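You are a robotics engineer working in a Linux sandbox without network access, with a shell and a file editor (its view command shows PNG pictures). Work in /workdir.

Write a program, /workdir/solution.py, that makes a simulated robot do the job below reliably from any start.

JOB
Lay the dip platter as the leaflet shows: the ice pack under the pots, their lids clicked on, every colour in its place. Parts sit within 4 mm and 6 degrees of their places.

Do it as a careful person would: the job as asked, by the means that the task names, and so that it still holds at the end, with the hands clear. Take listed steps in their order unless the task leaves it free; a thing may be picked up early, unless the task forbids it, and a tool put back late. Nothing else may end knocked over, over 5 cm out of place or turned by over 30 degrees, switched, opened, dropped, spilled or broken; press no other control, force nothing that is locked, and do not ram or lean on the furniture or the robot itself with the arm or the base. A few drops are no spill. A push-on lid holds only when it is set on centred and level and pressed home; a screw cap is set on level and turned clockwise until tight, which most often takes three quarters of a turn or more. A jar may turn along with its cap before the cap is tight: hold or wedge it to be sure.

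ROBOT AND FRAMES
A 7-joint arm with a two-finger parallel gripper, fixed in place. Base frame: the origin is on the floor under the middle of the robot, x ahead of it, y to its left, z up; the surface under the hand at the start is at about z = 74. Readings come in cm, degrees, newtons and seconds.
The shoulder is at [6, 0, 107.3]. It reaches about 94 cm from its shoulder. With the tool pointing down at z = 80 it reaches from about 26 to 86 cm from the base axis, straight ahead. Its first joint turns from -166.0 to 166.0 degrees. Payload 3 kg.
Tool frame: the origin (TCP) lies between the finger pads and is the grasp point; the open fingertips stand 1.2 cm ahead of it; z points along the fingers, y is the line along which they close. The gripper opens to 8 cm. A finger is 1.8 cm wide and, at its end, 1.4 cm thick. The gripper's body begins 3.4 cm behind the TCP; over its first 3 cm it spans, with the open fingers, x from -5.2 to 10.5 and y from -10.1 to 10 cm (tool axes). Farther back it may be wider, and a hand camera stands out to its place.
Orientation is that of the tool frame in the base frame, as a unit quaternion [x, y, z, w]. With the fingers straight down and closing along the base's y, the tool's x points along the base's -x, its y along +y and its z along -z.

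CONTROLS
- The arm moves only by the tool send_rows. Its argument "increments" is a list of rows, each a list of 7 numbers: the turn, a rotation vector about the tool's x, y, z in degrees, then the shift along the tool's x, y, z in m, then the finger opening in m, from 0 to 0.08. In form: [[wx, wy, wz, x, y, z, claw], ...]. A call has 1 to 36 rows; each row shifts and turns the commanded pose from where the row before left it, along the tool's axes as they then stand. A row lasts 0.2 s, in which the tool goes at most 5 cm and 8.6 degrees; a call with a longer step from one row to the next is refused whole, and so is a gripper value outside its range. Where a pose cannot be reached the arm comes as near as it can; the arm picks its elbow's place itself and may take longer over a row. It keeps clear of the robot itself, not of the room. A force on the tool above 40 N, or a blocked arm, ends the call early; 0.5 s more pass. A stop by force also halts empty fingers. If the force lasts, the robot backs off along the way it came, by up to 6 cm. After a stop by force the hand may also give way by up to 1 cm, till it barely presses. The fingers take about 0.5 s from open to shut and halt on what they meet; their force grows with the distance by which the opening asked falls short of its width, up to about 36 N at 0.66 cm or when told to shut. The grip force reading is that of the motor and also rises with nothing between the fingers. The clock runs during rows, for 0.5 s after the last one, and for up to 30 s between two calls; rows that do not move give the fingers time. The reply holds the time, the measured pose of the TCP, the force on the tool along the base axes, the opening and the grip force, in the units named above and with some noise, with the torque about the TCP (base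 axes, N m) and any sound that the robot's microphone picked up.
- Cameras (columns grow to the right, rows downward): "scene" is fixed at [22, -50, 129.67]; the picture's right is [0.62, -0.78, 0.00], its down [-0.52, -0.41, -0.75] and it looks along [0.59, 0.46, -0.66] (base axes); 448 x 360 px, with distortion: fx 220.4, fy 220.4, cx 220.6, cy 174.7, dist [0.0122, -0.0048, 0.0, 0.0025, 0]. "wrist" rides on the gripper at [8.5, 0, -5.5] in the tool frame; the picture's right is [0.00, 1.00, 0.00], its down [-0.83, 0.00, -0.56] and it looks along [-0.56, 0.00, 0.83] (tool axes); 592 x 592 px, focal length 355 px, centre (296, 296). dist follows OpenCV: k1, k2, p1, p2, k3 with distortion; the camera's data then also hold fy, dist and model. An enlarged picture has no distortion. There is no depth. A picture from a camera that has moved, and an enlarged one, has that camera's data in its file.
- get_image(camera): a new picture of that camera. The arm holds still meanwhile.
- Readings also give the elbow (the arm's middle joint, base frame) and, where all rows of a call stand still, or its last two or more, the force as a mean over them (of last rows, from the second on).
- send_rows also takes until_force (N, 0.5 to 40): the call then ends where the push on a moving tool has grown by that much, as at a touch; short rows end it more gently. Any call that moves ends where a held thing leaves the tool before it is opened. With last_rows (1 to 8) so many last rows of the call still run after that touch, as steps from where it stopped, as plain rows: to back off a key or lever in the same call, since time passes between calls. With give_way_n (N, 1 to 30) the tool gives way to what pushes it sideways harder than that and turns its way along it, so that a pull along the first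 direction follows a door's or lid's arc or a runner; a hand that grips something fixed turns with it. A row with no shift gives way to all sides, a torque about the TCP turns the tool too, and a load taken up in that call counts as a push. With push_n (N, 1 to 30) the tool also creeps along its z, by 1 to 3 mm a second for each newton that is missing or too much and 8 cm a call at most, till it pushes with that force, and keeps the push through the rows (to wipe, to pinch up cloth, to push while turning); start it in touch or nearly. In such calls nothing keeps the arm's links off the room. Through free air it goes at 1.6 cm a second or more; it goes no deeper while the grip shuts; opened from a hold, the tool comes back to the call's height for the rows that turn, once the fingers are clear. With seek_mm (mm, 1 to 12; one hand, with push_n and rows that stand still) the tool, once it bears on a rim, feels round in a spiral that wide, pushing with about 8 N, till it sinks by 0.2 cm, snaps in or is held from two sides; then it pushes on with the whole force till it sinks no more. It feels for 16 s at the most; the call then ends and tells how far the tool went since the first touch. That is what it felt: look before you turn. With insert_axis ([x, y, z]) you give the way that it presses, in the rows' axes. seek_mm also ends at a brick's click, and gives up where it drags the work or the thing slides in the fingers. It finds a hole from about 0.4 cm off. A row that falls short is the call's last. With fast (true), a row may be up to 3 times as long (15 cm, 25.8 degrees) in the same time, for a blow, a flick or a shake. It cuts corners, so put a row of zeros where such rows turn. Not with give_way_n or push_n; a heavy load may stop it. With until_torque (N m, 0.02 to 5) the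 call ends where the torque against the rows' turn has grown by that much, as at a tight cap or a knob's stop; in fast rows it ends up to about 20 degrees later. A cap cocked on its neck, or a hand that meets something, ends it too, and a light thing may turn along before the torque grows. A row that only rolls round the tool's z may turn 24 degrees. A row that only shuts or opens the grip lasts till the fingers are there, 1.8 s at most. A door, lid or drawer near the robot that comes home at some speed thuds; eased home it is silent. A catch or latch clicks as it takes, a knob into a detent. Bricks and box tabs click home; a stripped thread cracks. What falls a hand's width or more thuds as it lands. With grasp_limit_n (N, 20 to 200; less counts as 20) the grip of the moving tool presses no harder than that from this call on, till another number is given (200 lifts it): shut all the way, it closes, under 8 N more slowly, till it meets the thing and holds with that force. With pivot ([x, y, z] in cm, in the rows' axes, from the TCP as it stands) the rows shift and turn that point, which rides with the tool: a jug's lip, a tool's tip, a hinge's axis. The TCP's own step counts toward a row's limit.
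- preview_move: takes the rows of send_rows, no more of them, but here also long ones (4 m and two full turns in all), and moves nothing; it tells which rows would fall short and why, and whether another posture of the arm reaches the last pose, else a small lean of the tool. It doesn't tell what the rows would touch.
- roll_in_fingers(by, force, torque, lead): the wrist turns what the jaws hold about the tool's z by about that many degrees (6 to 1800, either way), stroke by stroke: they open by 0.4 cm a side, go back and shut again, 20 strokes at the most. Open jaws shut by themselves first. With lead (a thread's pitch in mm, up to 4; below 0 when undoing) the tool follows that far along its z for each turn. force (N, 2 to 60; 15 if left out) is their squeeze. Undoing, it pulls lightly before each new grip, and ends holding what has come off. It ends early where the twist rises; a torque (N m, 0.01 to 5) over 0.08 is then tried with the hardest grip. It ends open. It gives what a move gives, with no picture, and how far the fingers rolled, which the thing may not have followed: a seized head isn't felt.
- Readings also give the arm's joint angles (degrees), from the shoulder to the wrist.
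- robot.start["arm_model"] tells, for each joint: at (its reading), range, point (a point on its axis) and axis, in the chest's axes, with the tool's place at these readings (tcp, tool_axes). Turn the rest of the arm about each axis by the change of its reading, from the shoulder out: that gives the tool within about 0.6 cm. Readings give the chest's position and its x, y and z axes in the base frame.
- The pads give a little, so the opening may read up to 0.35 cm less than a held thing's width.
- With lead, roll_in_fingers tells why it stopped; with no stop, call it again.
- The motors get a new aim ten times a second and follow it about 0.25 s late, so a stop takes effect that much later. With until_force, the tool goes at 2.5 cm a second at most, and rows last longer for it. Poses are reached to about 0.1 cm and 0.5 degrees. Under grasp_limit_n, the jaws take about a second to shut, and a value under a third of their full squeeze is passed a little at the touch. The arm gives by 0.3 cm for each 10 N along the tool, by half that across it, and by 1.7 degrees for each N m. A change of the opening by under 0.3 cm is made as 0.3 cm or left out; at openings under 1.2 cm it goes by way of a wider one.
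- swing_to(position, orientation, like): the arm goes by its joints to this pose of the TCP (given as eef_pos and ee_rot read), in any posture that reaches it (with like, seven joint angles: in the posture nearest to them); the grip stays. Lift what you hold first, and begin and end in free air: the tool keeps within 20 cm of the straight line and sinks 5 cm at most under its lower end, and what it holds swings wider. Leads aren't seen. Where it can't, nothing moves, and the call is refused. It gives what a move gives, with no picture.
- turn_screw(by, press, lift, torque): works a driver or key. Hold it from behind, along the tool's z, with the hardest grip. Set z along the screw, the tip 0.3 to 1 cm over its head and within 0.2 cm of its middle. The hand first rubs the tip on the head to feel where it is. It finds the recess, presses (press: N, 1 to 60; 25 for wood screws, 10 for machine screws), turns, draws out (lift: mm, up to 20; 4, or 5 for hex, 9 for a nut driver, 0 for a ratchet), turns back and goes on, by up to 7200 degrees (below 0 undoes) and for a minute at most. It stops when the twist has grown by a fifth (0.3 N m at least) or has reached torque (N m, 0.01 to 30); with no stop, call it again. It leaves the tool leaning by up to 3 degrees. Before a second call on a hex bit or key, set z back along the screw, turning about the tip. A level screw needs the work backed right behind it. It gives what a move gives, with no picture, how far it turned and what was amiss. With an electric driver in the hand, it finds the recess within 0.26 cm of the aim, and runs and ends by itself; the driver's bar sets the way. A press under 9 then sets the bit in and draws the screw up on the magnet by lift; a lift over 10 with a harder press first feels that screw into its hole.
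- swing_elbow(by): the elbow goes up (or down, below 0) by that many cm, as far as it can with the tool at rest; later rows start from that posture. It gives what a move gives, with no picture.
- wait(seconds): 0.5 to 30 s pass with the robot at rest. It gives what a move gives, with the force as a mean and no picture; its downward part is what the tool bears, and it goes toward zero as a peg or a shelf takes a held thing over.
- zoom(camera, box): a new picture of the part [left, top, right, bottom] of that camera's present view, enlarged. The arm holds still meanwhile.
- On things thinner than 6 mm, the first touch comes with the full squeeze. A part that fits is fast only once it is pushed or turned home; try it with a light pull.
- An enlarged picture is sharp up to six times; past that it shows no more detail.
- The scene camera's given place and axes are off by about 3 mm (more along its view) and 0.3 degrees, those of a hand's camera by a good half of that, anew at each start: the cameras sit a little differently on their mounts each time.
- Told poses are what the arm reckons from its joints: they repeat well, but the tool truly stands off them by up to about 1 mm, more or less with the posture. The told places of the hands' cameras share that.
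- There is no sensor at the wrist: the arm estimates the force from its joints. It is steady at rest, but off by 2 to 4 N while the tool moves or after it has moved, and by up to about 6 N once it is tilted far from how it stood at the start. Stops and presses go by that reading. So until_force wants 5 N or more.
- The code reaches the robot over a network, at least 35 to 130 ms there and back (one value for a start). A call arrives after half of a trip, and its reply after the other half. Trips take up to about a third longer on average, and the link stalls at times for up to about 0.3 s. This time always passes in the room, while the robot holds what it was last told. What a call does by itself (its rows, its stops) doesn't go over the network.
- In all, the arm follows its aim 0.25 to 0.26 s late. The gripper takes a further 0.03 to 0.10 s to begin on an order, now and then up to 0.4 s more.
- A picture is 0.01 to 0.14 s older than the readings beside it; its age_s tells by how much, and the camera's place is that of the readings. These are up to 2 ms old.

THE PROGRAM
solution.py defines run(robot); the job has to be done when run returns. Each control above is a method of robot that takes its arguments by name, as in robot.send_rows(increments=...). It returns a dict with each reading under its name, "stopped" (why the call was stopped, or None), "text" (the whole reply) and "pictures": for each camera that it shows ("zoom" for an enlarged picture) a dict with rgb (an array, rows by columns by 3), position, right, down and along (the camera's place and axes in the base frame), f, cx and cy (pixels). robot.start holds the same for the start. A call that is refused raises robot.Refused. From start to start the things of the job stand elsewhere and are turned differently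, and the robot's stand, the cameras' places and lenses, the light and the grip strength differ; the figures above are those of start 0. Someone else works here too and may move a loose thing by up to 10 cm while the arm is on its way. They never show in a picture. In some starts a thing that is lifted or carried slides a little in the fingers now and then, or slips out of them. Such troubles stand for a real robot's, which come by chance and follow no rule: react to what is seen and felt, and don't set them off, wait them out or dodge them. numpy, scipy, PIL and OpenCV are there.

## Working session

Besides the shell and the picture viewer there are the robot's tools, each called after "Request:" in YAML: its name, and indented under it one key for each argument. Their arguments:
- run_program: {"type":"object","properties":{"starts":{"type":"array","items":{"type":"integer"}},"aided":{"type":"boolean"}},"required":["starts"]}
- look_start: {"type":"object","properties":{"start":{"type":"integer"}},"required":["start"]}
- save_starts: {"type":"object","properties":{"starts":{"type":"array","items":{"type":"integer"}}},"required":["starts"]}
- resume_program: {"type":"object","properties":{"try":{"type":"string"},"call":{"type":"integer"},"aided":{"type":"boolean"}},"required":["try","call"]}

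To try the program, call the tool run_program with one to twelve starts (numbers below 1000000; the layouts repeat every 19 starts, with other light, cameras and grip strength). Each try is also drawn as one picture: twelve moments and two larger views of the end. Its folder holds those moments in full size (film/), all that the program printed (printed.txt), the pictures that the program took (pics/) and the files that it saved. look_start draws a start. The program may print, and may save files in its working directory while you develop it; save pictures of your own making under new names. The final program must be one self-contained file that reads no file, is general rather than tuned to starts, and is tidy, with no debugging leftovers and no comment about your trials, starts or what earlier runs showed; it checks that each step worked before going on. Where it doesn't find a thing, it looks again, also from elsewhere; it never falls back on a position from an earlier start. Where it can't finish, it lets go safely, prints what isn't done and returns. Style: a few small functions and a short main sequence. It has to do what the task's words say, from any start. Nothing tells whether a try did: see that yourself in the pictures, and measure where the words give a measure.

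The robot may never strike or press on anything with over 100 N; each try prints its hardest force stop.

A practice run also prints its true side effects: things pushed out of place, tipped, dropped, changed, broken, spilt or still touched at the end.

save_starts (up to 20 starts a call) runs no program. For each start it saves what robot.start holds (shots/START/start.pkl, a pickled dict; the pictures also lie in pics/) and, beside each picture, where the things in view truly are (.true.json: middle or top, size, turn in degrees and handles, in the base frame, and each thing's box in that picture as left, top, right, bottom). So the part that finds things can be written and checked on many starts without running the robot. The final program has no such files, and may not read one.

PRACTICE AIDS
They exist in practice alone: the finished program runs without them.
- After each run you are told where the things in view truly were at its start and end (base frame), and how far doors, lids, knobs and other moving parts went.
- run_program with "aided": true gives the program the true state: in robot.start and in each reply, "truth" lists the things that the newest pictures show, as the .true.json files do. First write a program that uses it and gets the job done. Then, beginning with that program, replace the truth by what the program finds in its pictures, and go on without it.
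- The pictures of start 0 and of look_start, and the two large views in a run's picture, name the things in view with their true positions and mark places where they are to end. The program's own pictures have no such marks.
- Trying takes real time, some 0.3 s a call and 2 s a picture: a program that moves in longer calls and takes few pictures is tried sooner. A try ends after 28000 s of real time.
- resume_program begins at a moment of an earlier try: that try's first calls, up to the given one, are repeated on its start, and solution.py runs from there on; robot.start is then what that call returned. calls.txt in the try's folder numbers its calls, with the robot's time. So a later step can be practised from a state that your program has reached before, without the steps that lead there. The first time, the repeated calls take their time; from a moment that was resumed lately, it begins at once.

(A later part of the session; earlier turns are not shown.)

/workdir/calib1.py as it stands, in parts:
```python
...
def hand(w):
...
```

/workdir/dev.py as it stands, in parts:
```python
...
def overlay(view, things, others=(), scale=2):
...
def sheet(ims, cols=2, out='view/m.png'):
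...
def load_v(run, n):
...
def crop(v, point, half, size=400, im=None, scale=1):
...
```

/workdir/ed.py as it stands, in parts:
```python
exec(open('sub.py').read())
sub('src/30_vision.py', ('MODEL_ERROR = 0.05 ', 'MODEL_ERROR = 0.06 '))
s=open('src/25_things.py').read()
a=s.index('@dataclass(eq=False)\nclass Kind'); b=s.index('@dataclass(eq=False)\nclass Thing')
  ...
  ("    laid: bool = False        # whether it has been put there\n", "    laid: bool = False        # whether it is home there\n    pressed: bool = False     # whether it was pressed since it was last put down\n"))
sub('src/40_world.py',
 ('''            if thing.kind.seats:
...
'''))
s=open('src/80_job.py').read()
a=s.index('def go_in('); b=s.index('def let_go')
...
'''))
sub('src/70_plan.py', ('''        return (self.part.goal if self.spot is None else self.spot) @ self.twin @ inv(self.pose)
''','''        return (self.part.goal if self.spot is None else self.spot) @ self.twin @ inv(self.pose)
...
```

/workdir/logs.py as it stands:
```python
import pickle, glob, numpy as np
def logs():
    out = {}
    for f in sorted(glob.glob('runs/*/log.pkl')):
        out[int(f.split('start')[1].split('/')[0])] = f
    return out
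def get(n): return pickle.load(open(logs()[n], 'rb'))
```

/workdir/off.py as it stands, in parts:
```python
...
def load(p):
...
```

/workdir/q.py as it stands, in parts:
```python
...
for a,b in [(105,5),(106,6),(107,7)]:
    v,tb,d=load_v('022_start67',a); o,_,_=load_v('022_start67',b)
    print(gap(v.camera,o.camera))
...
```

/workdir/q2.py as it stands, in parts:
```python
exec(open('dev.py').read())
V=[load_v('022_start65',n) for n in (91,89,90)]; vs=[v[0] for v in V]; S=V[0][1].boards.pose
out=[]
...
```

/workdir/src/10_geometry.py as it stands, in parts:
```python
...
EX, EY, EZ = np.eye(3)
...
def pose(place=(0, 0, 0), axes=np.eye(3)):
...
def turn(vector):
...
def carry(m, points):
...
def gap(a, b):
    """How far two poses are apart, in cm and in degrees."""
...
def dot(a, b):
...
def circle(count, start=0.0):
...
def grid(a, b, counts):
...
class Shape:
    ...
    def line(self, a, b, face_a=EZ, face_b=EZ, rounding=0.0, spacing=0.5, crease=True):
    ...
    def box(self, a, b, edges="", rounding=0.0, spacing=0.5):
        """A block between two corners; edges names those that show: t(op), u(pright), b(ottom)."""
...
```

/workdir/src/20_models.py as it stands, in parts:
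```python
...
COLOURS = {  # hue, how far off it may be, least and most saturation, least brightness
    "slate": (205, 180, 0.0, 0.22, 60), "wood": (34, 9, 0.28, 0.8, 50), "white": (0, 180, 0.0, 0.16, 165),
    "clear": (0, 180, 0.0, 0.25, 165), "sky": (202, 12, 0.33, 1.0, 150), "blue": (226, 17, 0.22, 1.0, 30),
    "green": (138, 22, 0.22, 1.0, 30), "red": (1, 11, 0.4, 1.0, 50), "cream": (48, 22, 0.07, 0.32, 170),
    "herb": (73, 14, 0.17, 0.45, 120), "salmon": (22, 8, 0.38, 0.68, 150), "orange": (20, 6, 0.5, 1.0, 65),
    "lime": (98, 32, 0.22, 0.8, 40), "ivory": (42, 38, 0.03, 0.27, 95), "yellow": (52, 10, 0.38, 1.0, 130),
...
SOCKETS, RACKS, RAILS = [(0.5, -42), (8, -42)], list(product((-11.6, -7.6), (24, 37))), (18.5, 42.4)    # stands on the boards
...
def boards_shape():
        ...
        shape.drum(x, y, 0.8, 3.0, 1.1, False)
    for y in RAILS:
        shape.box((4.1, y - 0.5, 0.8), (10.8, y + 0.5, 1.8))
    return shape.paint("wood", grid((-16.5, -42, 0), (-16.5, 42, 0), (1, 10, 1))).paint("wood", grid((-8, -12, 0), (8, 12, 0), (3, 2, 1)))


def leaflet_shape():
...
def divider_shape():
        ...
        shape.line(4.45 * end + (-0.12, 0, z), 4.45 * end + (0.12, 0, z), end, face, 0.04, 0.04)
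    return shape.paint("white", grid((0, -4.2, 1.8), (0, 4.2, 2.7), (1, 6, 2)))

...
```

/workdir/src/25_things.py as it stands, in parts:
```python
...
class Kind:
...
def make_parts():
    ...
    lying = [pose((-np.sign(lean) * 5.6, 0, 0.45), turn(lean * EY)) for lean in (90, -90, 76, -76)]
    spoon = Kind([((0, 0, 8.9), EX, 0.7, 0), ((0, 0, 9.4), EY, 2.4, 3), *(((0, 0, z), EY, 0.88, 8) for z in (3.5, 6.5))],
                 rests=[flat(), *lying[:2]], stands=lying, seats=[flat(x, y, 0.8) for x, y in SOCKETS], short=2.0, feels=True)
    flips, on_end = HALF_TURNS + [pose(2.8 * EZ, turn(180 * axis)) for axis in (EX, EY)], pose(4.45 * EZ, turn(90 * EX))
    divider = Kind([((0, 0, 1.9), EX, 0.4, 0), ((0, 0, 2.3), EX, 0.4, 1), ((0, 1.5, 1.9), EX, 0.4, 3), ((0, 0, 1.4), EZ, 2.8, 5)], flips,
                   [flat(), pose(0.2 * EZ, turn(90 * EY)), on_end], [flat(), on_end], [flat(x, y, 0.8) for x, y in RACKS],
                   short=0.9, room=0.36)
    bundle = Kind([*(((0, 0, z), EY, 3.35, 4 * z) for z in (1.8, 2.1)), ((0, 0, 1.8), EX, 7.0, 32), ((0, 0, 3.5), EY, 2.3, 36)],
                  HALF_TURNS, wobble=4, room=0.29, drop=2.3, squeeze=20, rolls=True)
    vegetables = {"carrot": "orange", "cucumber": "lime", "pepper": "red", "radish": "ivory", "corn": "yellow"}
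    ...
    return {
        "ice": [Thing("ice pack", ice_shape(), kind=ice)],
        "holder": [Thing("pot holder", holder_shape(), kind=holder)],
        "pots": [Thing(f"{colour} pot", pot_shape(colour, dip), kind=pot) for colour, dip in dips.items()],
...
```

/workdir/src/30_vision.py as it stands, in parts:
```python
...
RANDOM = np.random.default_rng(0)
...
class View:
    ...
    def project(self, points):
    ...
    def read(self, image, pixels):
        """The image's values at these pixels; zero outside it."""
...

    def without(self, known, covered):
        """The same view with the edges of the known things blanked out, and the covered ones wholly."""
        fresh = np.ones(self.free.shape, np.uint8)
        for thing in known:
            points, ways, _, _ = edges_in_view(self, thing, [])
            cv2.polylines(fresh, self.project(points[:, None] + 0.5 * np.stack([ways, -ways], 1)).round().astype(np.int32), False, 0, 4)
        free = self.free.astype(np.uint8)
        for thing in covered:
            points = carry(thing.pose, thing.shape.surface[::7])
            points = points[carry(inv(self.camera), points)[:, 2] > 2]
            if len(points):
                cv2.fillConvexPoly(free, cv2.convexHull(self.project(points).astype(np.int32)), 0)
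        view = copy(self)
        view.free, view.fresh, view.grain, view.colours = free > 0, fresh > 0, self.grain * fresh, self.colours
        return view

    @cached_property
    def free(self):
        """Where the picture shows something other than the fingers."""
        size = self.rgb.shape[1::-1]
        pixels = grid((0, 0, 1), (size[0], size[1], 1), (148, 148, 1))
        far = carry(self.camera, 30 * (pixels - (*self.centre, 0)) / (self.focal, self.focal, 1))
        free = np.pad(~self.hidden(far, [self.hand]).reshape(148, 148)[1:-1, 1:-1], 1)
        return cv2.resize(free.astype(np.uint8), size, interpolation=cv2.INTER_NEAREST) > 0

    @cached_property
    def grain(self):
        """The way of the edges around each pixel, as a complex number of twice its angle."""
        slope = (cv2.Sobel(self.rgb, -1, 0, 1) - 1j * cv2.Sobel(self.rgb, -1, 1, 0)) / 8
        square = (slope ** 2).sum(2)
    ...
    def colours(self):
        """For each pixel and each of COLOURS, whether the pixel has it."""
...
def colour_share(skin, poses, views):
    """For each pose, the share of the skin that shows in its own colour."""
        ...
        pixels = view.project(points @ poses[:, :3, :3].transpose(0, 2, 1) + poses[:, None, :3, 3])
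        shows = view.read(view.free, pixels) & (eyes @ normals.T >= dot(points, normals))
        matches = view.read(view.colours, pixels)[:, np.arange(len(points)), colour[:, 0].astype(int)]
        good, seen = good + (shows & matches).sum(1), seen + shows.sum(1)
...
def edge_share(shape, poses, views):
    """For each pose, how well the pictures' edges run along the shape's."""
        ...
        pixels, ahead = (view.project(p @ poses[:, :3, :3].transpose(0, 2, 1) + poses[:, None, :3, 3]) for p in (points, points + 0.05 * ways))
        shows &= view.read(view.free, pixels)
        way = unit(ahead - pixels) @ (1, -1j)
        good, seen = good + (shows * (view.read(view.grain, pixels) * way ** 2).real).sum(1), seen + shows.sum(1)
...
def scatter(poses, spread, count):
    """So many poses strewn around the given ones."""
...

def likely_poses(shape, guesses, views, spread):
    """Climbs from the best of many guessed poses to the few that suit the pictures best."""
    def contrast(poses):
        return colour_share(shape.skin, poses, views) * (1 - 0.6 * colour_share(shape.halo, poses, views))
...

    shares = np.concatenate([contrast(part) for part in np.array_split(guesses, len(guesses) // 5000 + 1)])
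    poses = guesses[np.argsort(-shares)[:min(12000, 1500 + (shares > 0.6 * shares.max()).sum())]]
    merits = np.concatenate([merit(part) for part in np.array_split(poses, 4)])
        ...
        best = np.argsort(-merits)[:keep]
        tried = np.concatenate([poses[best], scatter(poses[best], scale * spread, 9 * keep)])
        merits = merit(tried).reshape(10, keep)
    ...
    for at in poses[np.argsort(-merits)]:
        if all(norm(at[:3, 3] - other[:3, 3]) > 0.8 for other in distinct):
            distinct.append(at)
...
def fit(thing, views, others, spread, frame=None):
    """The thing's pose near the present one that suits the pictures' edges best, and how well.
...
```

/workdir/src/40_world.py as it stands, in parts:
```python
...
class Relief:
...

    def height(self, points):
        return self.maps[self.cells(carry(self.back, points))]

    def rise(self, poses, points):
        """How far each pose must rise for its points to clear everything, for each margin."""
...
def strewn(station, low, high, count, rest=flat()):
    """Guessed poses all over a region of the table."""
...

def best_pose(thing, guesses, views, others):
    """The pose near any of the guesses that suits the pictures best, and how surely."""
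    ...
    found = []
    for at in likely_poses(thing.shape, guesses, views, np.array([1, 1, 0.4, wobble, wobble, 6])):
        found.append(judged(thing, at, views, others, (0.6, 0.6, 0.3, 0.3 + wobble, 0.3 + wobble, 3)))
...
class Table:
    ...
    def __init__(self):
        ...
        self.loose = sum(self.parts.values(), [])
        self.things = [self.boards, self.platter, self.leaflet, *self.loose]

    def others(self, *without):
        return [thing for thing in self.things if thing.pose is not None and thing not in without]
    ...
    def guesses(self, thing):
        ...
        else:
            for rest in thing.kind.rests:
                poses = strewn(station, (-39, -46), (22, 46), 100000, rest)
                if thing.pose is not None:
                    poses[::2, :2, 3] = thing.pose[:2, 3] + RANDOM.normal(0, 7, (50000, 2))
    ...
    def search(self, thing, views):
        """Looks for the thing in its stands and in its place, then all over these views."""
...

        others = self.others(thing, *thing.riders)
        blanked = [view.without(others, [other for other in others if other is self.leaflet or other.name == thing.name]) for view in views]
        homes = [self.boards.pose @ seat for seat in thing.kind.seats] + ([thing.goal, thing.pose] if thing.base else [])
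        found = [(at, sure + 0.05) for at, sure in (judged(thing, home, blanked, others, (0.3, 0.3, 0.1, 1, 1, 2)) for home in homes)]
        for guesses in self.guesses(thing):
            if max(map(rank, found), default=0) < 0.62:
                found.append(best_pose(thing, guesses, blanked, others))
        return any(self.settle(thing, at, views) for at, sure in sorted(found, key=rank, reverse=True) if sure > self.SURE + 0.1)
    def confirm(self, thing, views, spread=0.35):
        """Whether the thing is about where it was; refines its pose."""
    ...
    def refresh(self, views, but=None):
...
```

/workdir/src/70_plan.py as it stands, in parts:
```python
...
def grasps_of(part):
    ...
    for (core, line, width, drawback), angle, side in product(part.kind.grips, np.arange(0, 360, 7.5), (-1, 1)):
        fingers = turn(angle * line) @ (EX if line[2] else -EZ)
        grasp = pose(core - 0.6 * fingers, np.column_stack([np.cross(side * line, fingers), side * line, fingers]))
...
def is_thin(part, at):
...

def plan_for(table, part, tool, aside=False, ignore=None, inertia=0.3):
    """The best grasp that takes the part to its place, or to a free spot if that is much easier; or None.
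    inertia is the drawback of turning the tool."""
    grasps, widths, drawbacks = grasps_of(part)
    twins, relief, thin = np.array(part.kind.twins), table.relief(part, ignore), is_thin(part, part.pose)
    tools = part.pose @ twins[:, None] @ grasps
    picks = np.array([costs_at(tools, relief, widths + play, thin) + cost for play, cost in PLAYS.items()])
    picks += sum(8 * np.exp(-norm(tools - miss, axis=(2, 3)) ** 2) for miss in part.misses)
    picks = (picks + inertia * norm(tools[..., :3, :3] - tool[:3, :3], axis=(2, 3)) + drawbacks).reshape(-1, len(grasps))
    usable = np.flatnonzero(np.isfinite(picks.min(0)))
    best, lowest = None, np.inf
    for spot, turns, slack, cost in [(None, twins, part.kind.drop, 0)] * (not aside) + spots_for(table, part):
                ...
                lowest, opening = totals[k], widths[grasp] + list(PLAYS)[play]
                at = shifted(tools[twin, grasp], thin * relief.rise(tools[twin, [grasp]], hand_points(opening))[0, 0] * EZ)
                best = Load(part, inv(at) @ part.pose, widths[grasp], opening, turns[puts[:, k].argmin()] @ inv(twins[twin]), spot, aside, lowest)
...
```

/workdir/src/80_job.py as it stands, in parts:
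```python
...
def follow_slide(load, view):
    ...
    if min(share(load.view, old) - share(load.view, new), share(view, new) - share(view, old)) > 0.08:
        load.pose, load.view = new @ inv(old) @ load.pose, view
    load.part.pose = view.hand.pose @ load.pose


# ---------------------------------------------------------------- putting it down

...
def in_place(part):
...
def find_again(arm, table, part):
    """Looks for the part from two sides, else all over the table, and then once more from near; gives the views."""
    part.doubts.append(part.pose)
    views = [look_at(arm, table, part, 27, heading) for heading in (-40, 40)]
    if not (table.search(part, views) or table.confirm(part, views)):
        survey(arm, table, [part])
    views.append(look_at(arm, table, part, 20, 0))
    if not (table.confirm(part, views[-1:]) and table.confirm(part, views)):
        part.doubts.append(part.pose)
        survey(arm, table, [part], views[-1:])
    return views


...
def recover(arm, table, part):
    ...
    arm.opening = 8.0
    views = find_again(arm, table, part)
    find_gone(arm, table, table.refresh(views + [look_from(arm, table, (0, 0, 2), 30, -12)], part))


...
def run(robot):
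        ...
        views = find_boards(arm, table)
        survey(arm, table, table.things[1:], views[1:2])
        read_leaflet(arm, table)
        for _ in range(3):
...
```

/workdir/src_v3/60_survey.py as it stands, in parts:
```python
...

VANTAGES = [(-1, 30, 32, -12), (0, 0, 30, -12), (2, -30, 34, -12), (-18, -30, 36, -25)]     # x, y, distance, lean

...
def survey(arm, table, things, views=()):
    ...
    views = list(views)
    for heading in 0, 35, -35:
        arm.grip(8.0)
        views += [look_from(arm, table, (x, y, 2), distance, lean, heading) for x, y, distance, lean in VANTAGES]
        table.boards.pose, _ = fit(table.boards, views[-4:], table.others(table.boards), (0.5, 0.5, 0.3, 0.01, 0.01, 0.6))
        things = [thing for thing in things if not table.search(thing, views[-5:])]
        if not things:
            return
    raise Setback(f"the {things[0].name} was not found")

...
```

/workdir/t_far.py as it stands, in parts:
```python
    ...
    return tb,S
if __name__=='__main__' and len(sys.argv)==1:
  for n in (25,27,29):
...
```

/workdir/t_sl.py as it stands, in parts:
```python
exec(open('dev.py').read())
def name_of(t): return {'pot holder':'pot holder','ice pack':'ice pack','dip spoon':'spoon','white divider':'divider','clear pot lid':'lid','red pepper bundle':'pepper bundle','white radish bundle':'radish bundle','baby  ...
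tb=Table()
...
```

```bash
cd /workdir && cp -r src src_v4 && python - <<'E'
exec(open('sub.py').read())
sub('src/20_models.py',
("""    for y in RAILS:
        shape.box((4.1, y - 0.5, 0.8), (10.8, y + 0.5, 1.8))
""","""    for y in RAILS:
        shape.box((4.1, y - 0.5, 0.8), (10.8, y + 0.5, 1.8))
    for (x, y), side, end in product(RACKS, (-1, 1), (-1, 1)):
        shape.box((x + 0.3 * side, y + 3.0 * end, 0.8), (x + 0.6 * side, y + 3.8 * end, 1.5))
"""))
sub('src/25_things.py',
("""    spoon = Kind([((0, 0, 8.9), EX, 0.7, 0), ((0, 0, 9.4), EY, 2.4, 3), *(((0, 0, z), EY, 0.88, 8) for z in (3.5, 6.5))],
""","""    handle = [((0, 0, z), way, 0.88, 8) for z in (3.0, 6.0) for way in circle(8)[:4]]
    spoon = Kind([((0, 0, 7.7), EX, 0.88, 0), ((0, 0, 8.9), EX, 0.7, 4), ((0, 0, 9.4), EY, 2.4, 6), *handle],
"""),
("""    divider = Kind([((0, 0, 1.9), EX, 0.4, 0), ((0, 0, 2.3), EX, 0.4, 1), ((0, 1.5, 1.9), EX, 0.4, 3), ((0, 0, 1.4), EZ, 2.8, 5)], flips,
""","""    faces = [((0, y, z), EX, 0.4, 2 * (y + z)) for y, z in [(0, 1.4), (0, 2.2), (1.5, 1.9), (3.3, 1.9)]]
    sides = [((0, y, 1.4), turn(skew * EY) @ EZ, 2.8, 8 + abs(skew) / 4) for y, skew in [(0, 0), (0, 20), (2.5, 0), (2.5, 20), (2.5, -20)]]
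    divider = Kind(faces + sides, flips,
"""),
("""4 * z) for z in (1.8, 2.1)), ((0, 0, 1.8), EX, 7.0, 32)""","""5 * z) for z in (1.4, 2.0)), ((0, 0, 1.8), EX, 7.0, 32)"""),
("drop=2.3","drop=2.7"))
sub('src/70_plan.py',
("fingers = turn(angle * line) @ (EX if line[2] else -EZ)","fingers = turn(angle * line) @ (EY if line[2] else -EZ)"),
("""def plan_for(table, part, tool, aside=False, ignore=None, inertia=0.3):
    \"\"\"The best grasp that takes the part to its place, or to a free spot if that is much easier; or None.
    inertia is the drawback of turning the tool.\"\"\"
    grasps, widths, drawbacks = grasps_of(part)
    twins, relief, thin = np.array(part.kind.twins), table.relief(part, ignore), is_thin(part, part.pose)
    tools = part.pose @ twins[:, None] @ grasps
    picks = np.array([costs_at(tools, relief, widths + play, thin) + cost for play, cost in PLAYS.items()])
""","""def plan_for(table, part, tool, aside=False, ignore=None, inertia=0.3):
    \"\"\"The best grasp that takes the part to its place, or to a free spot if that is much easier; or None.
    inertia is the drawback of turning the tool.\"\"\"
    grasps, widths, drawbacks = grasps_of(part)
    twins, relief = np.array(part.kind.twins), table.relief(part, ignore)
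    tools = part.pose @ twins[:, None] @ grasps
    for shallow in max(0.0, is_thin(part, part.pose)), 1.0:
        picks = np.array([costs_at(tools, relief, widths + play, shallow) + cost for play, cost in PLAYS.items()])
        if np.isfinite(picks).any():
            break
"""),
("thin * relief.rise(tools[twin, [grasp]], hand_points(opening))[0, 0] * EZ)","np.clip(relief.rise(tools[twin, [grasp]], hand_points(opening))[0, 0], 0, shallow) * EZ)"))
sub('src/30_vision.py',
("""    def without(self, known, covered):
        \"\"\"The same view with the edges of the known things blanked out, and the covered ones wholly.\"\"\"
        fresh = np.ones(self.free.shape, np.uint8)
""","""    def since(self, before, ground):
        \"\"\"The same view with what an earlier one from that place shows too blanked out: its edges and its wood.\"\"\"
        square = self.camera[:3, 3] + self.camera[:3, 2] * (ground - self.camera[2, 3]) / self.camera[2, 2] + 8 * circle(4)
        warp = cv2.getPerspectiveTransform(np.float32(before.project(square)), np.float32(self.project(square)))
        old, seen = (cv2.warpPerspective(image, warp, self.free.shape[::-1]) for image in (before.detail, np.uint8(before.free)))
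        high, low = cv2.dilate(old, np.ones((5, 5))), cv2.erode(old, np.ones((5, 5)))
        differs = (np.maximum(self.detail - high, low - self.detail) - 0.1 * (high - low)).max(2) > 0.02
        new = (cv2.blur(np.float32(differs), (7, 7)) > 0.12) | (seen == 0)
        view = copy(self)
        view.fresh, view.colours = new | ((high - low).max(2) < 0.05), self.colours & (new[..., None] | [name != "wood" for name in COLOURS])
        return view

    def without(self, known, covered):
        \"\"\"The same view with the edges of the known things and what is behind them blanked out, and the covered things wholly.\"\"\"
        fresh, depth = np.uint8(self.fresh), np.full((148, 148), 1000.0)
"""),
("""round().astype(np.int32), False, 0, 4)
""","""round().astype(np.int32), False, 0, 4)
            points = carry(thing.pose, thing.shape.surface[::2])
            cells = np.clip(self.project(points) * 148 / self.free.shape[::-1], 0, 147).astype(int)
            np.minimum.at(depth, (cells[:, 1], cells[:, 0]), norm(points - self.camera[:3, 3], axis=1))
"""),
("""        view = copy(self)
        view.free, view.fresh, view.grain, view.colours = free > 0, fresh > 0, self.grain * fresh, self.colours
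""","""        view = copy(self)
        view.free, view.fresh, view.grain, view.colours = free > 0, fresh > 0, self.grain * fresh, self.colours
        view.depth = free * cv2.resize(cv2.morphologyEx(depth, cv2.MORPH_OPEN, np.ones((3, 3))), free.shape[::-1], interpolation=cv2.INTER_NEAREST)
"""),
("""    @cached_property
    def grain(self):""","""    @cached_property
    def depth(self):
        \"\"\"How far one sees at each pixel, at the most.\"\"\"
        return 1000.0 * self.free

    @cached_property
    def detail(self):
        \"\"\"The picture without light and shade.\"\"\"
        shaded = np.log(self.rgb + 10)
        return shaded - cv2.GaussianBlur(shaded, (0, 0), 4)

    @cached_property
    def grain(self):"""),
("""        shows = view.read(view.free, pixels) & (eyes @ normals.T >= dot(points, normals))
""","""        shows = (view.read(view.depth, pixels) > norm(eyes[:, None] - points, axis=2) - 1.5) & (eyes @ normals.T >= dot(points, normals))
"""),
("""        shows &= view.read(view.free, pixels)
""","""        shows &= view.read(view.depth, pixels) > norm(eyes[:, None] - points, axis=2) - 1.5
"""))
sub('src/40_world.py',
("""        self.things = [self.boards, self.platter, self.leaflet, *self.loose]
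""","""        self.things = [self.boards, self.platter, self.leaflet, *self.loose]
        self.backdrops = []       # views from the start, with the loose things blanked out
"""),
("""            for rest in thing.kind.rests:
                poses = strewn(station, (-39, -46), (22, 46), 100000, rest)
""","""            for rest, tumble in [(rest, 0) for rest in thing.kind.rests] + [(thing.kind.rests[-1], 1)]:
                poses = scatter(strewn(station, (-39, -46), (22, 46), 100000, rest), tumble * np.array([0, 0, 1.5, 30, 30, 0]), 100000)
"""),
("""        others = self.others(thing, *thing.riders)
        blanked = [view.without(others, [other for other in others if other is self.leaflet or other.name == thing.name]) for view in views]
""","""        def news(view):
            matches = [old for old in self.backdrops if thing in self.loose and (gap(old.camera, view.camera) < 2).all()]
            return view.since(matches[0], self.boards.pose[2, 3] + 1) if matches else view

        others = self.others(thing, *thing.riders)
        blanked = [news(view).without(others, [other for other in others if other is self.leaflet or other.name == thing.name]) for view in views]
"""))
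sub('src/60_survey.py',
("VANTAGES = [(-1, 30, 32, -12), (0, 0, 30, -12), (2, -30, 34, -12), (-18, -30, 36, -25)]     # x, y, distance, lean",
 "VANTAGES = [(-1, 30, 32, -12, 0), (0, 0, 30, -12, 0), (11, 0, 30, -20, 80), (2, -30, 34, -12, 0), (-18, -30, 36, -25, 0)]     # x, y, distance, lean, heading"),
("""    for heading in 0, 35, -35:
        arm.grip(8.0)
        views += [look_from(arm, table, (x, y, 2), distance, lean, heading) for x, y, distance, lean in VANTAGES]
        table.boards.pose, _ = fit(table.boards, views[-4:], table.others(table.boards), (0.5, 0.5, 0.3, 0.01, 0.01, 0.6))
        things = [thing for thing in things if not table.search(thing, views[-5:])]
        if not things:
            return
""","""    for aside in 0, 35, -35:
        arm.grip(8.0)
        views += [look_from(arm, table, (x, y, 2), distance, lean, heading + aside) for x, y, distance, lean, heading in VANTAGES]
        table.boards.pose, _ = fit(table.boards, views[-5:], table.others(table.boards), (0.5, 0.5, 0.3, 0.01, 0.01, 0.6))
        things = [thing for thing in things if not table.search(thing, views[-6:])]
        if not things:
            return views
"""))
sub('src/80_job.py',
("""        survey(arm, table, table.things[1:], views[1:2])
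""","""        table.backdrops = [view.without([], table.loose) for view in survey(arm, table, table.things[1:], views[1:2])]
"""),
("""        load.pose, load.view = new @ inv(old) @ load.pose, view
    load.part.pose""","""        load.pose, load.view = new @ inv(old) @ load.pose, view
    seen, sure = in_hand(load, view, load.pose, SEATING)
    if sure > 0.78 and not load.part.kind.drop:
        load.pose = seen
    load.part.pose"""),
("""    \"\"\"Looks for the part from two sides, else all over the table, and then once more from near; gives the views.\"\"\"
    part.doubts.append(part.pose)
    views = [look_at(arm, table, part, 27, heading) for heading in (-40, 40)]
    if not (table.search(part, views) or table.confirm(part, views)):
        survey(arm, table, [part])
    views.append(look_at(arm, table, part, 20, 0))
    if not (table.confirm(part, views[-1:]) and table.confirm(part, views)):
        part.doubts.append(part.pose)
        survey(arm, table, [part], views[-1:])
    return views
""","""    \"\"\"Looks for the part all over the table, and then from near, from two sides; gives the views.\"\"\"
    near = []
    for _ in range(3):
        views = survey(arm, table, [part], near)
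        near = [look_at(arm, table, part, 22, heading) for heading in (-30, 40)]
        if table.confirm(part, near, 0.5):
            return views
        part.doubts.append(part.pose)
    raise Setback("it is lost")
"""),
("""    views = find_again(arm, table, part)
    find_gone(arm, table, table.refresh(views + [look_from(arm, table, (0, 0, 2), 30, -12)], part))
""","""    find_gone(arm, table, table.refresh(find_again(arm, table, part), part))
"""))
E
cat build.sh; cat t_all.py | head -40
```

```text
#!/bin/sh
cd /workdir; cat src/[0-9]*.py > solution.py
[ "$1" = dev ] && cat hooks.py >> solution.py
python3 -c "import ast;ast.parse(open('solution.py').read())" && python3 -m pyflakes solution.py 2>/dev/null; wc -l solution.py
exec(open('t_base.py').read())
_j=judged; J=[]
def judged(*a):
    r=_j(*a); J.append(round(float(r[1]),2)); return r
for n in map(int,sys.argv[1:]):
    t0=time.time(); L,V,S=views(n); tb=Table(); tb.boards.pose=S; vs=[V[k] for k in ('high1','left','plat','right','front')]
    out=[]; sc=[]; old=pickle.load(open(f'/tmp/old/tb{n}.pkl','rb')); T=truth(n-19)
    for t in tb.things[1:]:
        J.clear()
        if not tb.search(t,vs): out.append('MISSING %s %s'%(t.name,J)); continue
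        sc.append(max(J[-2:])); m=t.shape.surface.mean(0)
        d=min(norm(carry(t.pose,m)-carry(p,m)) for u,p in zip(tb.things,old) if u.name==t.name and p is not None)
        d2=min([norm((carry(t.pose,m)-u['centre'])[:2]) for u in T if name_of(u)==t.name]+[99])
        if d>0.5 and d2>0.4: out.append('%s %.2f/%.2f %s'%(t.name,d,d2,J))
    pickle.dump([t.pose for t in tb.things],open(f'/tmp/tb{n}.pkl','wb'))
    print(n-19,'%.0fs'%(time.time()-t0),' '.join('%d'%(100*s) for s in sc),out,flush=True)
```

```bash
cd /workdir && export OMP_NUM_THREADS=1 && cat > t_lost.py <<'E'
exec(open('dev.py').read())
TN={'dip spoon':'spoon','white divider':'divider','clear pot lid':'lid','red pepper bundle':'pepper bundle','white radish bundle':'radish bundle','baby corn bundle':'corn bundle','bamboo platter':'platter'}
H={'platter':4.8,'ice pack':1.8,'pot holder':2.8,'lid':1.4,'spoon':11.2,'divider':2.8}
def err(T,thing,S):
    c=[t for t in T if TN.get(t['name'],t['name'].replace(' dip',''))==thing.name]
    if not c: return 'no truth'
    mid=carry(thing.pose,(0,0,H.get(thing.name,5.2 if 'pot' in thing.name else 3.45)/2)); t=min(c,key=lambda t:norm(mid-t['centre']))
    return 'at %s ERR %s tilt %.0f/%.0f'%(carry(inv(S),mid),(mid-t['centre'])@S[:3,:3],np.degrees(np.arccos(min(1,thing.pose[2,2]))),t['tilt'])
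_j=judged; J=[]
def judged(*a):
    r=_j(*a); J.append(round(float(r[1]),2)); return r
def setup(run,pics,refs,first):
    L=[load_v(run,n) for n in pics]; tb=L[-1][1]; tb0=load_v(run,first)[1]
    tb.backdrops=[load_v(run,n)[0].without([],tb0.loose) for n in refs]
    for t in tb.things:
        if t.base: t.base.fitting.append(t); t.laid=bool(in_place(t))
    return [l[0] for l in L],tb,sum((l[2]['truth'] for l in L),[])
def trial(run,pics,k,refs=(4,5,6,7),first=8):
    vs,tb,T=setup(run,pics,refs,first); th=tb.things[k]; th.laid=False; J.clear(); t0=time.time()
    r=tb.search(th,vs); print(run,pics[0],th.name,r,J,err(T,th,tb.boards.pose),'%.0fs'%(time.time()-t0),flush=True)
    return vs,tb,th
if __name__=='__main__' and len(sys.argv)==1:
    v,tb,d=load_v('022_start67',107); print([(i,t.name,carry(inv(tb.boards.pose),t.pose[:3,3]).round()) for i,t in enumerate(tb.things) if t.name in('spoon','divider')])
    for run,p,k in [('022_start67',76,11),('022_start67',86,12),('022_start67',104,11),('022_start65',100,16),('022_start65',108,16)]:
        trial(run,list(range(p,p+4)),k)
E
python t_lost.py
```

```text
[(11, 'spoon', array([-13., -11.,  18.])), (12, 'spoon', array([-0., -6.,  1.])), (13, 'divider', array([-12.,  24.,   1.])), (14, 'divider', array([-8., 37.,  1.])), (15, 'divider', array([-8., 24.,  1.])), (16, 'divider', array([-12.,  37.,   1.]))]
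022_start67 76 spoon True [0.13, 0.16, 0.08, 0.06, 0.26, 0.22, 0.19, 0.11, 0.13, 0.84, 0.83, 0.83, 0.83, 0.84, 0.84, 0.75] at [ -0.55 -18.73   1.26] ERR [-0.01 -0.03 -0.19] tilt 90/90 8s
022_start67 86 spoon False [0.17, 0.15, 0.17, 0.07, 0.35, 0.15, 0.17, 0.25, 0.21, 0.15, 0.15, 0.14, 0.07, 0.1, 0.16, 0.13, 0.08, 0.16, 0.13, 0.15, 0.16, 0.12, 0.16, 0.15] at [ 3.08 -4.73 16.69] ERR [-10.66   2.78  16.1 ] tilt 6/90 13s
022_start67 104 spoon True [0.16, 0.15, 0.16, 0.0, 0.19, 0.3, 0.2, 0.34, 0.27, 0.59, 0.66, 0.53, 0.53, 0.59, 0.61] at [-18.83  -8.87   0.45] ERR [-0.16  0.07 -0.16] tilt 90/90 6s
022_start65 100 divider True [0.53, 0.28, 0.56, 0.38, 0.57, 0.83, 0.85, 0.56, 0.52] at [-4.64  8.06  2.5 ] ERR [ 0.03 -0.02  0.17] tilt 1/0 2s
022_start65 108 divider True [0.37, 0.31, 0.38, 0.36, 0.93, 0.93, 0.9, 0.91, 0.91] at [-4.95  7.9   2.18] ERR [ 0.03 -0.07  0.12] tilt 0/0 2s
```

```bash
cd /workdir && export OMP_NUM_THREADS=1 && cat > q.py <<'E'
import sys; sys.argv.append('x')
exec(open('t_lost.py').read())
for p in (100,108,116): vs,tb,th=trial('022_start65',list(range(p,p+4)),14)
t0=time.time(); tool=vs[0].hand.pose
r=plan_for(tb,th,tool); print(time.time()-t0, r and (r.spot is not None, stance(r.grasp).round(1), stance(r.target).round(1), r.opening, r.cost, inv(r.pose)[:3,3]))
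E
python q.py; (timeout 280 python t_all.py 19 22 25 28 31 &  timeout 280 python t_all.py 27 29 33 35 37; wait)
```

```text
022_start65 100 divider True [0.54, 0.28, 0.55, 0.31, 0.91, 0.77, 0.88, 0.71, 0.79] at [-4.56 -2.54  2.25] ERR [ 0.1  -0.02 -0.07] tilt 0/0 2s
022_start65 108 divider True [0.46, 0.29, 0.43, 0.36, 0.94, 0.83, 0.93, 0.9, 0.92] at [-4.86 -2.71  2.18] ERR [ 0.06 -0.07  0.12] tilt 0/0 2s
022_start65 116 divider True [0.47, 0.32, 0.48, 0.34, 0.98, 0.98, 0.94, 0.91, 0.91] at [-4.84 -2.69  2.19] ERR [ 0.07 -0.07  0.14] tilt 0/0 2s
1.3064382076263428 (False, array([46.5, 50.4, 76.9, 44.9,  0. , -0. ]), array([46.5, 50.5, 76.9, 44.9,  0. , -0. ]), np.float64(1.4), np.float64(0.09122556383705521), array([0., 0., 2.]))
8 63s 82 67 90 87 70 69 67 85 80 86 75 63 88 87 87 84 73 64 75 70 75 []
0 65s 79 74 82 80 62 62 61 81 80 80 70 60 88 84 83 81 67 59 68 68 68 []
10 65s 82 73 84 77 60 65 55 83 83 80 71 66 86 84 82 81 73 61 74 65 70 []
3 64s 76 72 71 72 66 74 68 78 79 78 74 69 84 83 70 65 76 68 76 73 78 []
6 62s 88 75 87 90 73 79 69 86 85 84 81 66 86 88 85 86 73 75 71 77 71 []
14 63s 84 74 89 86 67 70 69 85 83 85 75 72 89 88 86 85 74 60 73 79 69 []
9 66s 81 71 84 81 65 66 66 87 84 83 73 72 81 76 77 72 63 62 66 73 76 []
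16 66s 85 76 85 87 64 68 60 86 85 86 78 69 86 84 81 82 72 63 69 79 74 []
```

```bash
cd /workdir && export OMP_NUM_THREADS=1 && sed -i 's/,14)$/,15)/' q.py && python q.py
```

```text
022_start65 100 divider True [0.51, 0.28, 0.55, 0.31, 0.03, 0.17, 0.54, 0.64, 0.44, 0.54, 0.43, 0.39, 0.46, 0.48, 0.35] at [-8.69 22.89  2.24] ERR [ 0.67 -1.03  0.72] tilt 0/108 5s
022_start65 108 divider True [0.37, 0.3, 0.43, 0.35, 0.03, 0.2, 0.57, 0.55, 0.52, 0.57, 0.5, 0.53, 0.54, 0.9, 0.42, 0.31, 0.93, 0.55, 0.26] at [-9.61 23.71  1.58] ERR [ 0.12 -0.07  0.33] tilt 87/108 9s
022_start65 116 divider True [0.48, 0.26, 0.48, 0.34, 0.02, 0.14, 0.28, 0.44, 0.28, 0.51, 0.43, 0.71, 0.34, 0.42, 0.39, 0.58, 0.36] at [-10.19  20.52   2.65] ERR [-0.47 -3.28  1.4 ] tilt 86/108 7s
1.834845781326294 (True, array([ 25.3,  60.7,  78.2,  69.4,  28.5, -15.3]), array([ 13.9,  53.4,  81.6,  74.7, -36.2,   9.9]), np.float64(3.8), np.float64(61.08266222472946), array([0.37, 2.98, 1.4 ]))
```

```bash
cd /workdir && export OMP_NUM_THREADS=1 && cat > q.py <<'E'
import sys; sys.argv.append('x')
exec(open('t_lost.py').read())
ims=[]
good=load_v('022_start65',83)[1].things[15].pose
for p in (100,116):
    vs,tb,th=trial('022_start65',list(range(p,p+4)),15)
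    others=tb.others(th)
    for v in vs[:2]:
        ims.append(crop(v,carry(good,(0,0,1.4)),90,400,overlay(v,[th],others),2))
    v=vs[0]; w=v.since(tb.backdrops[0],75).without(others,[])
    im=np.dstack([w.fresh*120+60*w.colours[...,2],abs(w.grain)*255,w.colours[...,2]*255]).astype(np.uint8)
    ims.append(crop(v,carry(good,(0,0,1.4)),90,400,im))
    bl=[v.since(b,75).without(others,[]) for v,b in zip(vs,tb.backdrops)]
    P=np.array([good,th.pose]); print(colour_share(th.shape.skin,P,bl),colour_share(th.shape.halo,P,bl),edge_share(th.shape,P,bl), _j(th,good,bl,others,(0.6,0.6,0.3,8,8,3))[1])
sheet(ims,3)
E
python q.py
```

```text
022_start65 100 divider True [0.51, 0.28, 0.55, 0.31, 0.03, 0.17, 0.54, 0.64, 0.44, 0.54, 0.43, 0.39, 0.46, 0.48, 0.35] at [-8.69 22.89  2.24] ERR [ 0.67 -1.03  0.72] tilt 0/108 5s
[0.78 0.56] [0.56 0.63] [0.63 0.39] 0.9473399284586405
022_start65 116 divider True [0.4, 0.28, 0.48, 0.35, 0.02, 0.13, 0.65, 0.29, 0.58, 0.27, 0.45, 0.39] at [-9.71 20.98  2.79] ERR [ 0.01 -2.81  1.55] tilt 37/108 4s
[0.84 0.44] [0.56 0.44] [0.61 0.23] 0.9497698179375708
```

View /workdir/view/m.png

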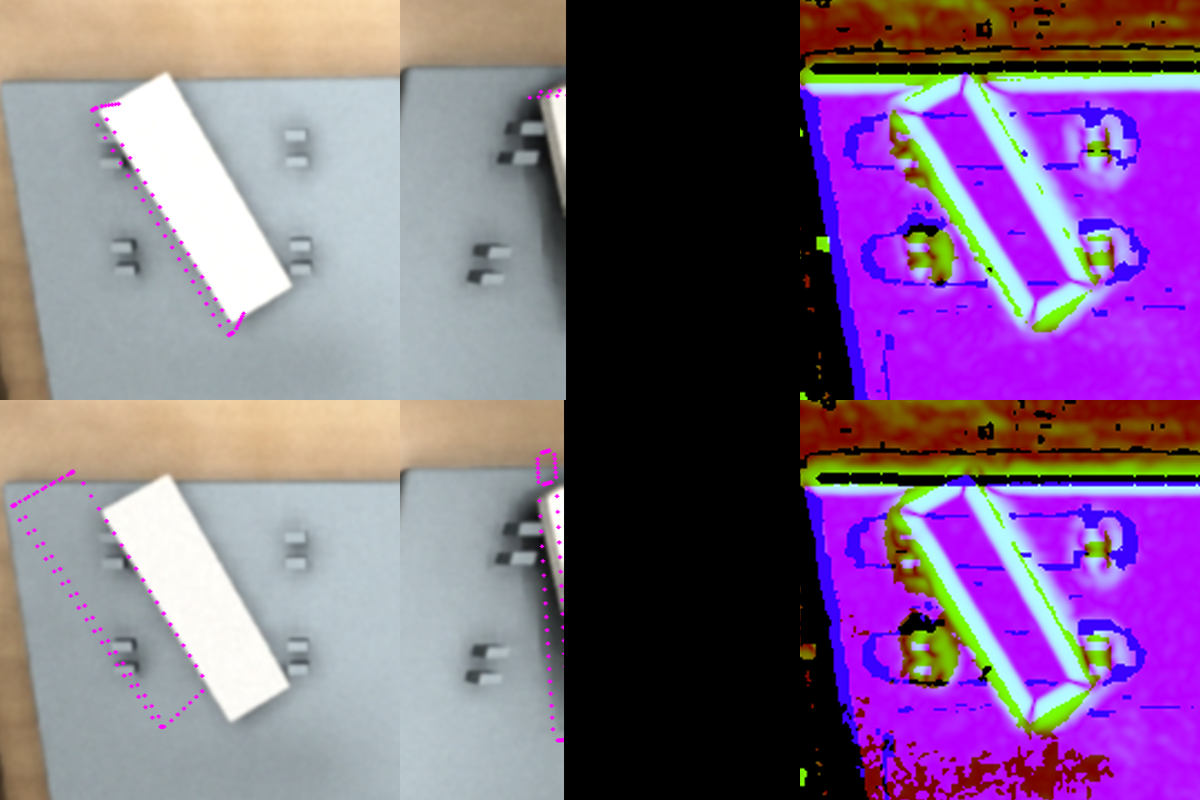

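```bash
cd /workdir && export OMP_NUM_THREADS=1 && python - <<'E'
exec(open('sub.py').read())
sub('src/30_vision.py',
("""blanked out: its edges and its wood.""","""blanked out: its edges, its wood and its white."""),
("""        view = copy(self)
        view.fresh, view.colours = new | ((high - low).max(2) < 0.05), self.colours & (new[..., None] | [name != "wood" for name in COLOURS])
""","""        view = copy(self)
        view.fresh = new | ((high - low).max(2) < 0.05)
        view.colours = self.colours & (new[..., None] | [name not in ("wood", "white") for name in COLOURS])
"""))
sub('src/40_world.py',("default=0) < 0.62:","default=0) < (0.8 if self.backdrops else 0.62):"))
E
cat > q.py <<'E'
import sys; sys.argv.append('x')
exec(open('t_lost.py').read())
for p in (100,108,116,100,108,116): vs,tb,th=trial('022_start65',list(range(p,p+4)),15)
t0=time.time(); tool=vs[0].hand.pose
r=plan_for(tb,th,tool); print(time.time()-t0, r and (r.spot is not None, stance(r.grasp).round(1), stance(r.target).round(1), r.opening, r.cost, inv(r.pose)[:3,3]))
for run,p,k in [('022_start67',76,11),('022_start67',86,12),('022_start67',104,11)]: trial(run,list(range(p,p+4)),k)
E
python q.py
```

```text
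022_start65 100 divider True [0.51, 0.28, 0.54, 0.31, 0.03, 0.17, 0.56, 0.73, 0.52, 0.39, 0.6, 0.45, 0.92, 0.7, 0.87, 0.67, 0.92, 0.36] at [-9.22 23.84  1.78] ERR [ 0.14 -0.08  0.26] tilt 76/108 6s
022_start65 108 divider True [0.43, 0.3, 0.42, 0.34, 0.03, 0.16, 0.42, 0.58, 0.14, 0.16, 0.62, 0.53, 0.39, 0.36, 0.34, 0.35, 0.45, 0.61, 0.49, 0.29, 0.44, 0.53, 0.53, 0.53, 0.52, 0.49, 0.57] at [-11.04 -20.27   3.22] ERR [ -6.22 -12.33   1.17] tilt 21/0 11s
022_start65 116 divider True [0.48, 0.29, 0.46, 0.34, 0.02, 0.12, 0.37, 0.56, 0.31, 0.45, 0.49, 0.56, 0.69, 0.84, 0.83, 0.13, 0.89, 0.53, 0.23] at [-9.58 23.72  1.55] ERR [ 0.14 -0.08  0.31] tilt 89/108 7s
022_start65 100 divider True [0.44, 0.29, 0.54, 0.31, 0.03, 0.18, 0.57, 0.43, 0.75, 0.24, 0.38, 0.86, 0.83, 0.78, 0.32, 0.0, 0.94, 0.33] at [-9.22 23.86  1.87] ERR [ 0.14 -0.06  0.35] tilt 74/108 6s
022_start65 108 divider True [0.41, 0.31, 0.43, 0.35, 0.03, 0.16, 0.49, 0.41, 0.41, 0.53, 0.43, 0.35, 0.38, 0.4, 0.44, 0.44, 0.54, 0.54, 0.32, 0.54, 0.16, 0.49, 0.52, 0.52, 0.5, 0.53, 0.52] at [-12.23 -21.4    6.08] ERR [ -7.41 -13.46   4.03] tilt 77/0 11s
022_start65 116 divider True [0.47, 0.29, 0.46, 0.34, 0.02, 0.14, 0.37, 0.74, 0.53, 0.6, 0.37, 0.83, 0.79, 0.85, 0.45, 0.31, 0.28] at [-10.29  21.9    2.15] ERR [-0.57 -1.9   0.9 ] tilt 72/108 7s
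1.1226675510406494 (True, array([24.4, 61.4, 77.1, 69.4, 30.1, -9.4]), array([ 14.6,  55.3,  81.5,  69.7, -49.2,  18.2]), np.float64(3.8), np.float64(73.4979731506451), array([0.45, 2.87, 1.56]))
022_start67 76 spoon True [0.13, 0.16, 0.08, 0.05, 0.18, 0.23, 0.24, 0.21, 0.34, 0.83, 0.83, 0.71, 0.84, 0.47, 0.84, 0.75] at [ -0.55 -18.72   1.26] ERR [-0.01 -0.02 -0.19] tilt 90/90 6s
022_start67 86 spoon False [0.17, 0.16, 0.16, 0.07, 0.3, 0.12, 0.23, 0.27, 0.3, 0.15, 0.19, 0.18, 0.23, 0.18, 0.07, 0.18, 0.15, 0.17, 0.14, 0.12, 0.13, 0.17, 0.25, 0.15] at [ 3.08 -4.73 16.69] ERR [-10.66   2.78  16.1 ] tilt 6/90 10s
022_start67 104 spoon True [0.16, 0.15, 0.16, 0.0, 0.28, 0.25, 0.28, 0.29, 0.23, 0.63, 0.56, 0.51, 0.52, 0.4, 0.53, 0.5, 0.48, 0.54, 0.66, 0.47, 0.52, 0.4, 0.33, 0.55] at [-18.78  -8.85   0.48] ERR [-0.11  0.1  -0.12] tilt 95/90 10s
```

```bash
cd /workdir && export OMP_NUM_THREADS=1 && python - <<'E'
exec(open('sub.py').read())
sub('src/30_vision.py',
("""def likely_poses(shape, guesses, views, spread):
    \"\"\"Climbs from the best of many guessed poses to the few that suit the pictures best.\"\"\"
""","""def likely_poses(shape, guesses, views, spread, relief=None):
    \"\"\"Climbs from the best of many guessed poses to the few that suit the pictures best; they rest on the relief.\"\"\"
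    def resting(poses):
        if relief:
            poses[:, 2, 3] += relief.rise(poses, feelers)[:, 0]
        return poses

"""),
("""    shares = np.concatenate([contrast(part) for part in np.array_split(guesses, len(guesses) // 5000 + 1)])
""","""    middle, feelers = pose(shape.surface.mean(0)), RANDOM.choice(shape.surface, 70)
    shares = np.concatenate([contrast(resting(part)) for part in np.array_split(guesses, len(guesses) // 5000 + 1)])
"""),
("scatter(poses[best], scale * spread, 9 * keep)])","resting(scatter(poses[best] @ middle, scale * spread, 9 * keep) @ inv(middle))])"),
("""        if all(norm(at[:3, 3] - other[:3, 3]) > 0.8 for other in distinct):""","""        if all(gap(at @ middle, other @ middle)[0] > 0.8 for other in distinct):"""))
sub('src/40_world.py',
("def best_pose(thing, guesses, views, others):","def best_pose(thing, guesses, views, others, relief=None):"),
("np.array([1, 1, 0.4, wobble, wobble, 6])):","np.array([1, 1, 0.4, wobble, wobble, 6]), relief):"),
("""                poses = scatter(strewn(station, (-39, -46), (22, 46), 100000, rest), tumble * np.array([0, 0, 1.5, 30, 30, 0]), 100000)
                if thing.pose is not None:
                    poses[::2, :2, 3] = thing.pose[:2, 3] + RANDOM.normal(0, 7, (50000, 2))
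                poses[:, 2, 3] += self.relief(thing).height(poses[:, :3, 3])[:, 1]
                yield poses
""","""                poses = scatter(strewn(station, (-39, -46), (22, 46), 90000, rest), tumble * np.array([0, 0, 0, 30, 30, 0]), 90000)
                if thing.pose is not None:
                    poses[::2, :2, 3] = thing.pose[:2, 3] + RANDOM.normal(0, 7, (45000, 2))
                yield poses
"""),
("""    def height(self, points):
        return self.maps[self.cells(carry(self.back, points))]

""",""),
("found.append(best_pose(thing, guesses, blanked, others))","found.append(best_pose(thing, guesses, blanked, others, thing in self.loose and self.relief(thing, *thing.riders)))"),
("""        self.backdrops = []       # views from the start, with the loose things blanked out
""","""        self.first_views, self.first_finds = [], []     # how it all looked at the start
"""),
("""            matches = [old for old in self.backdrops if thing in self.loose and (gap(old.camera, view.camera) < 2).all()]
            return view.since(matches[0], self.boards.pose[2, 3] + 1) if matches else view
""","""            for old in self.first_views:
                if thing in self.loose and (gap(old.camera, view.camera) < 2).all():
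                    return view.since(old.without([], [find for find in self.first_finds if find.name == thing.name]), self.boards.pose[2, 3] + 1)
            return view
"""),
("0.8 if self.backdrops else","0.8 if self.first_views else"))
sub('src/80_job.py',
("""        table.backdrops = [view.without([], table.loose) for view in survey(arm, table, table.things[1:], views[1:2])]
""","""        table.first_views = survey(arm, table, table.things[1:], views[1:2])
        table.first_finds = [copy(part) for part in table.loose]
"""))
sub('src/20_models.py',("grid((0, -4.2, 1.8), (0, 4.2, 2.7), (1, 6, 2))","grid((0, -4.1, 0.5), (0, 4.1, 2.6), (1, 6, 3))"))
sub('t_lost.py',("tb.backdrops=[load_v(run,n)[0].without([],tb0.loose) for n in refs]","tb.first_views=[load_v(run,n)[0] for n in refs]; tb.first_finds=tb0.loose"))
E
grep -n "\.height(" src/*.py; python q.py
```

```text
022_start65 100 divider True [0.51, 0.28, 0.54, 0.31, 0.03, 0.17, 0.45, 0.56, 0.4, 0.45, 0.36, 0.9, 0.83, 0.7, 0.47, 0.91, 0.36] at [-9.23 23.8   1.62] ERR [ 0.13 -0.12  0.1 ] tilt 70/108 8s
022_start65 108 divider True [0.39, 0.29, 0.41, 0.34, 0.03, 0.15, 0.32, 0.13, 0.27, 0.23, 0.48, 0.94, 0.46, 0.26, 0.52, 0.38, 0.95, 0.64, 0.25] at [-9.65 23.68  1.56] ERR [ 0.08 -0.1   0.3 ] tilt 79/108 7s
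022_start65 116 divider True [0.44, 0.3, 0.47, 0.34, 0.02, 0.12, 0.12, 0.29, 0.28, 0.58, 0.11, 0.82, 0.73, 0.3, 0.8, 0.23, 0.92] at [-9.59 23.75  1.72] ERR [ 0.13 -0.05  0.47] tilt 73/108 7s
022_start65 100 divider True [0.52, 0.29, 0.55, 0.3, 0.03, 0.16, 0.42, 0.76, 0.45, 0.4, 0.34, 0.87, 0.8, 0.92, 0.35] at [-9.23 23.8   1.63] ERR [ 0.13 -0.12  0.11] tilt 70/108 7s
022_start65 108 divider True [0.38, 0.33, 0.44, 0.34, 0.03, 0.14, 0.26, 0.39, 0.32, 0.13, 0.36, 0.93, 0.32, 0.79, 0.73, 0.38, 0.93] at [-9.64 23.67  1.52] ERR [ 0.09 -0.11  0.26] tilt 72/108 7s
022_start65 116 divider True [0.44, 0.3, 0.47, 0.34, 0.02, 0.13, 0.29, 0.55, 0.67, 0.32, 0.3, 0.94, 0.77, 0.26, 0.27, 0.7, 0.94] at [-9.59 23.68  1.41] ERR [ 0.13 -0.12  0.17] tilt 73/108 8s
1.5131897926330566 None
022_start67 76 spoon True [0.14, 0.15, 0.07, 0.06, 0.29, 0.0, 0.11, 0.21, 0.14, 0.83, 0.83, 0.8, 0.45, 0.84, 0.75] at [ -0.55 -18.72   1.26] ERR [-0.01 -0.02 -0.19] tilt 90/90 7s
022_start67 86 spoon False [0.17, 0.14, 0.16, 0.07, 0.3, 0.36, 0.37, 0.16, 0.25, 0.13, 0.15, 0.16, 0.14, 0.19, 0.16, 0.14, 0.13, 0.14, 0.13, 0.09, 0.1, 0.19, 0.13, 0.34] at [ 3.08 -4.73 16.69] ERR [-10.66   2.78  16.1 ] tilt 6/90 12s
022_start67 104 spoon True [0.15, 0.15, 0.16, 0.0, 0.22, 0.3, 0.25, 0.0, 0.27, 0.53, 0.53, 0.49, 0.52, 0.54, 0.61] at [-18.71  -8.89   0.45] ERR [-0.04  0.05 -0.15] tilt 90/90 14s
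```

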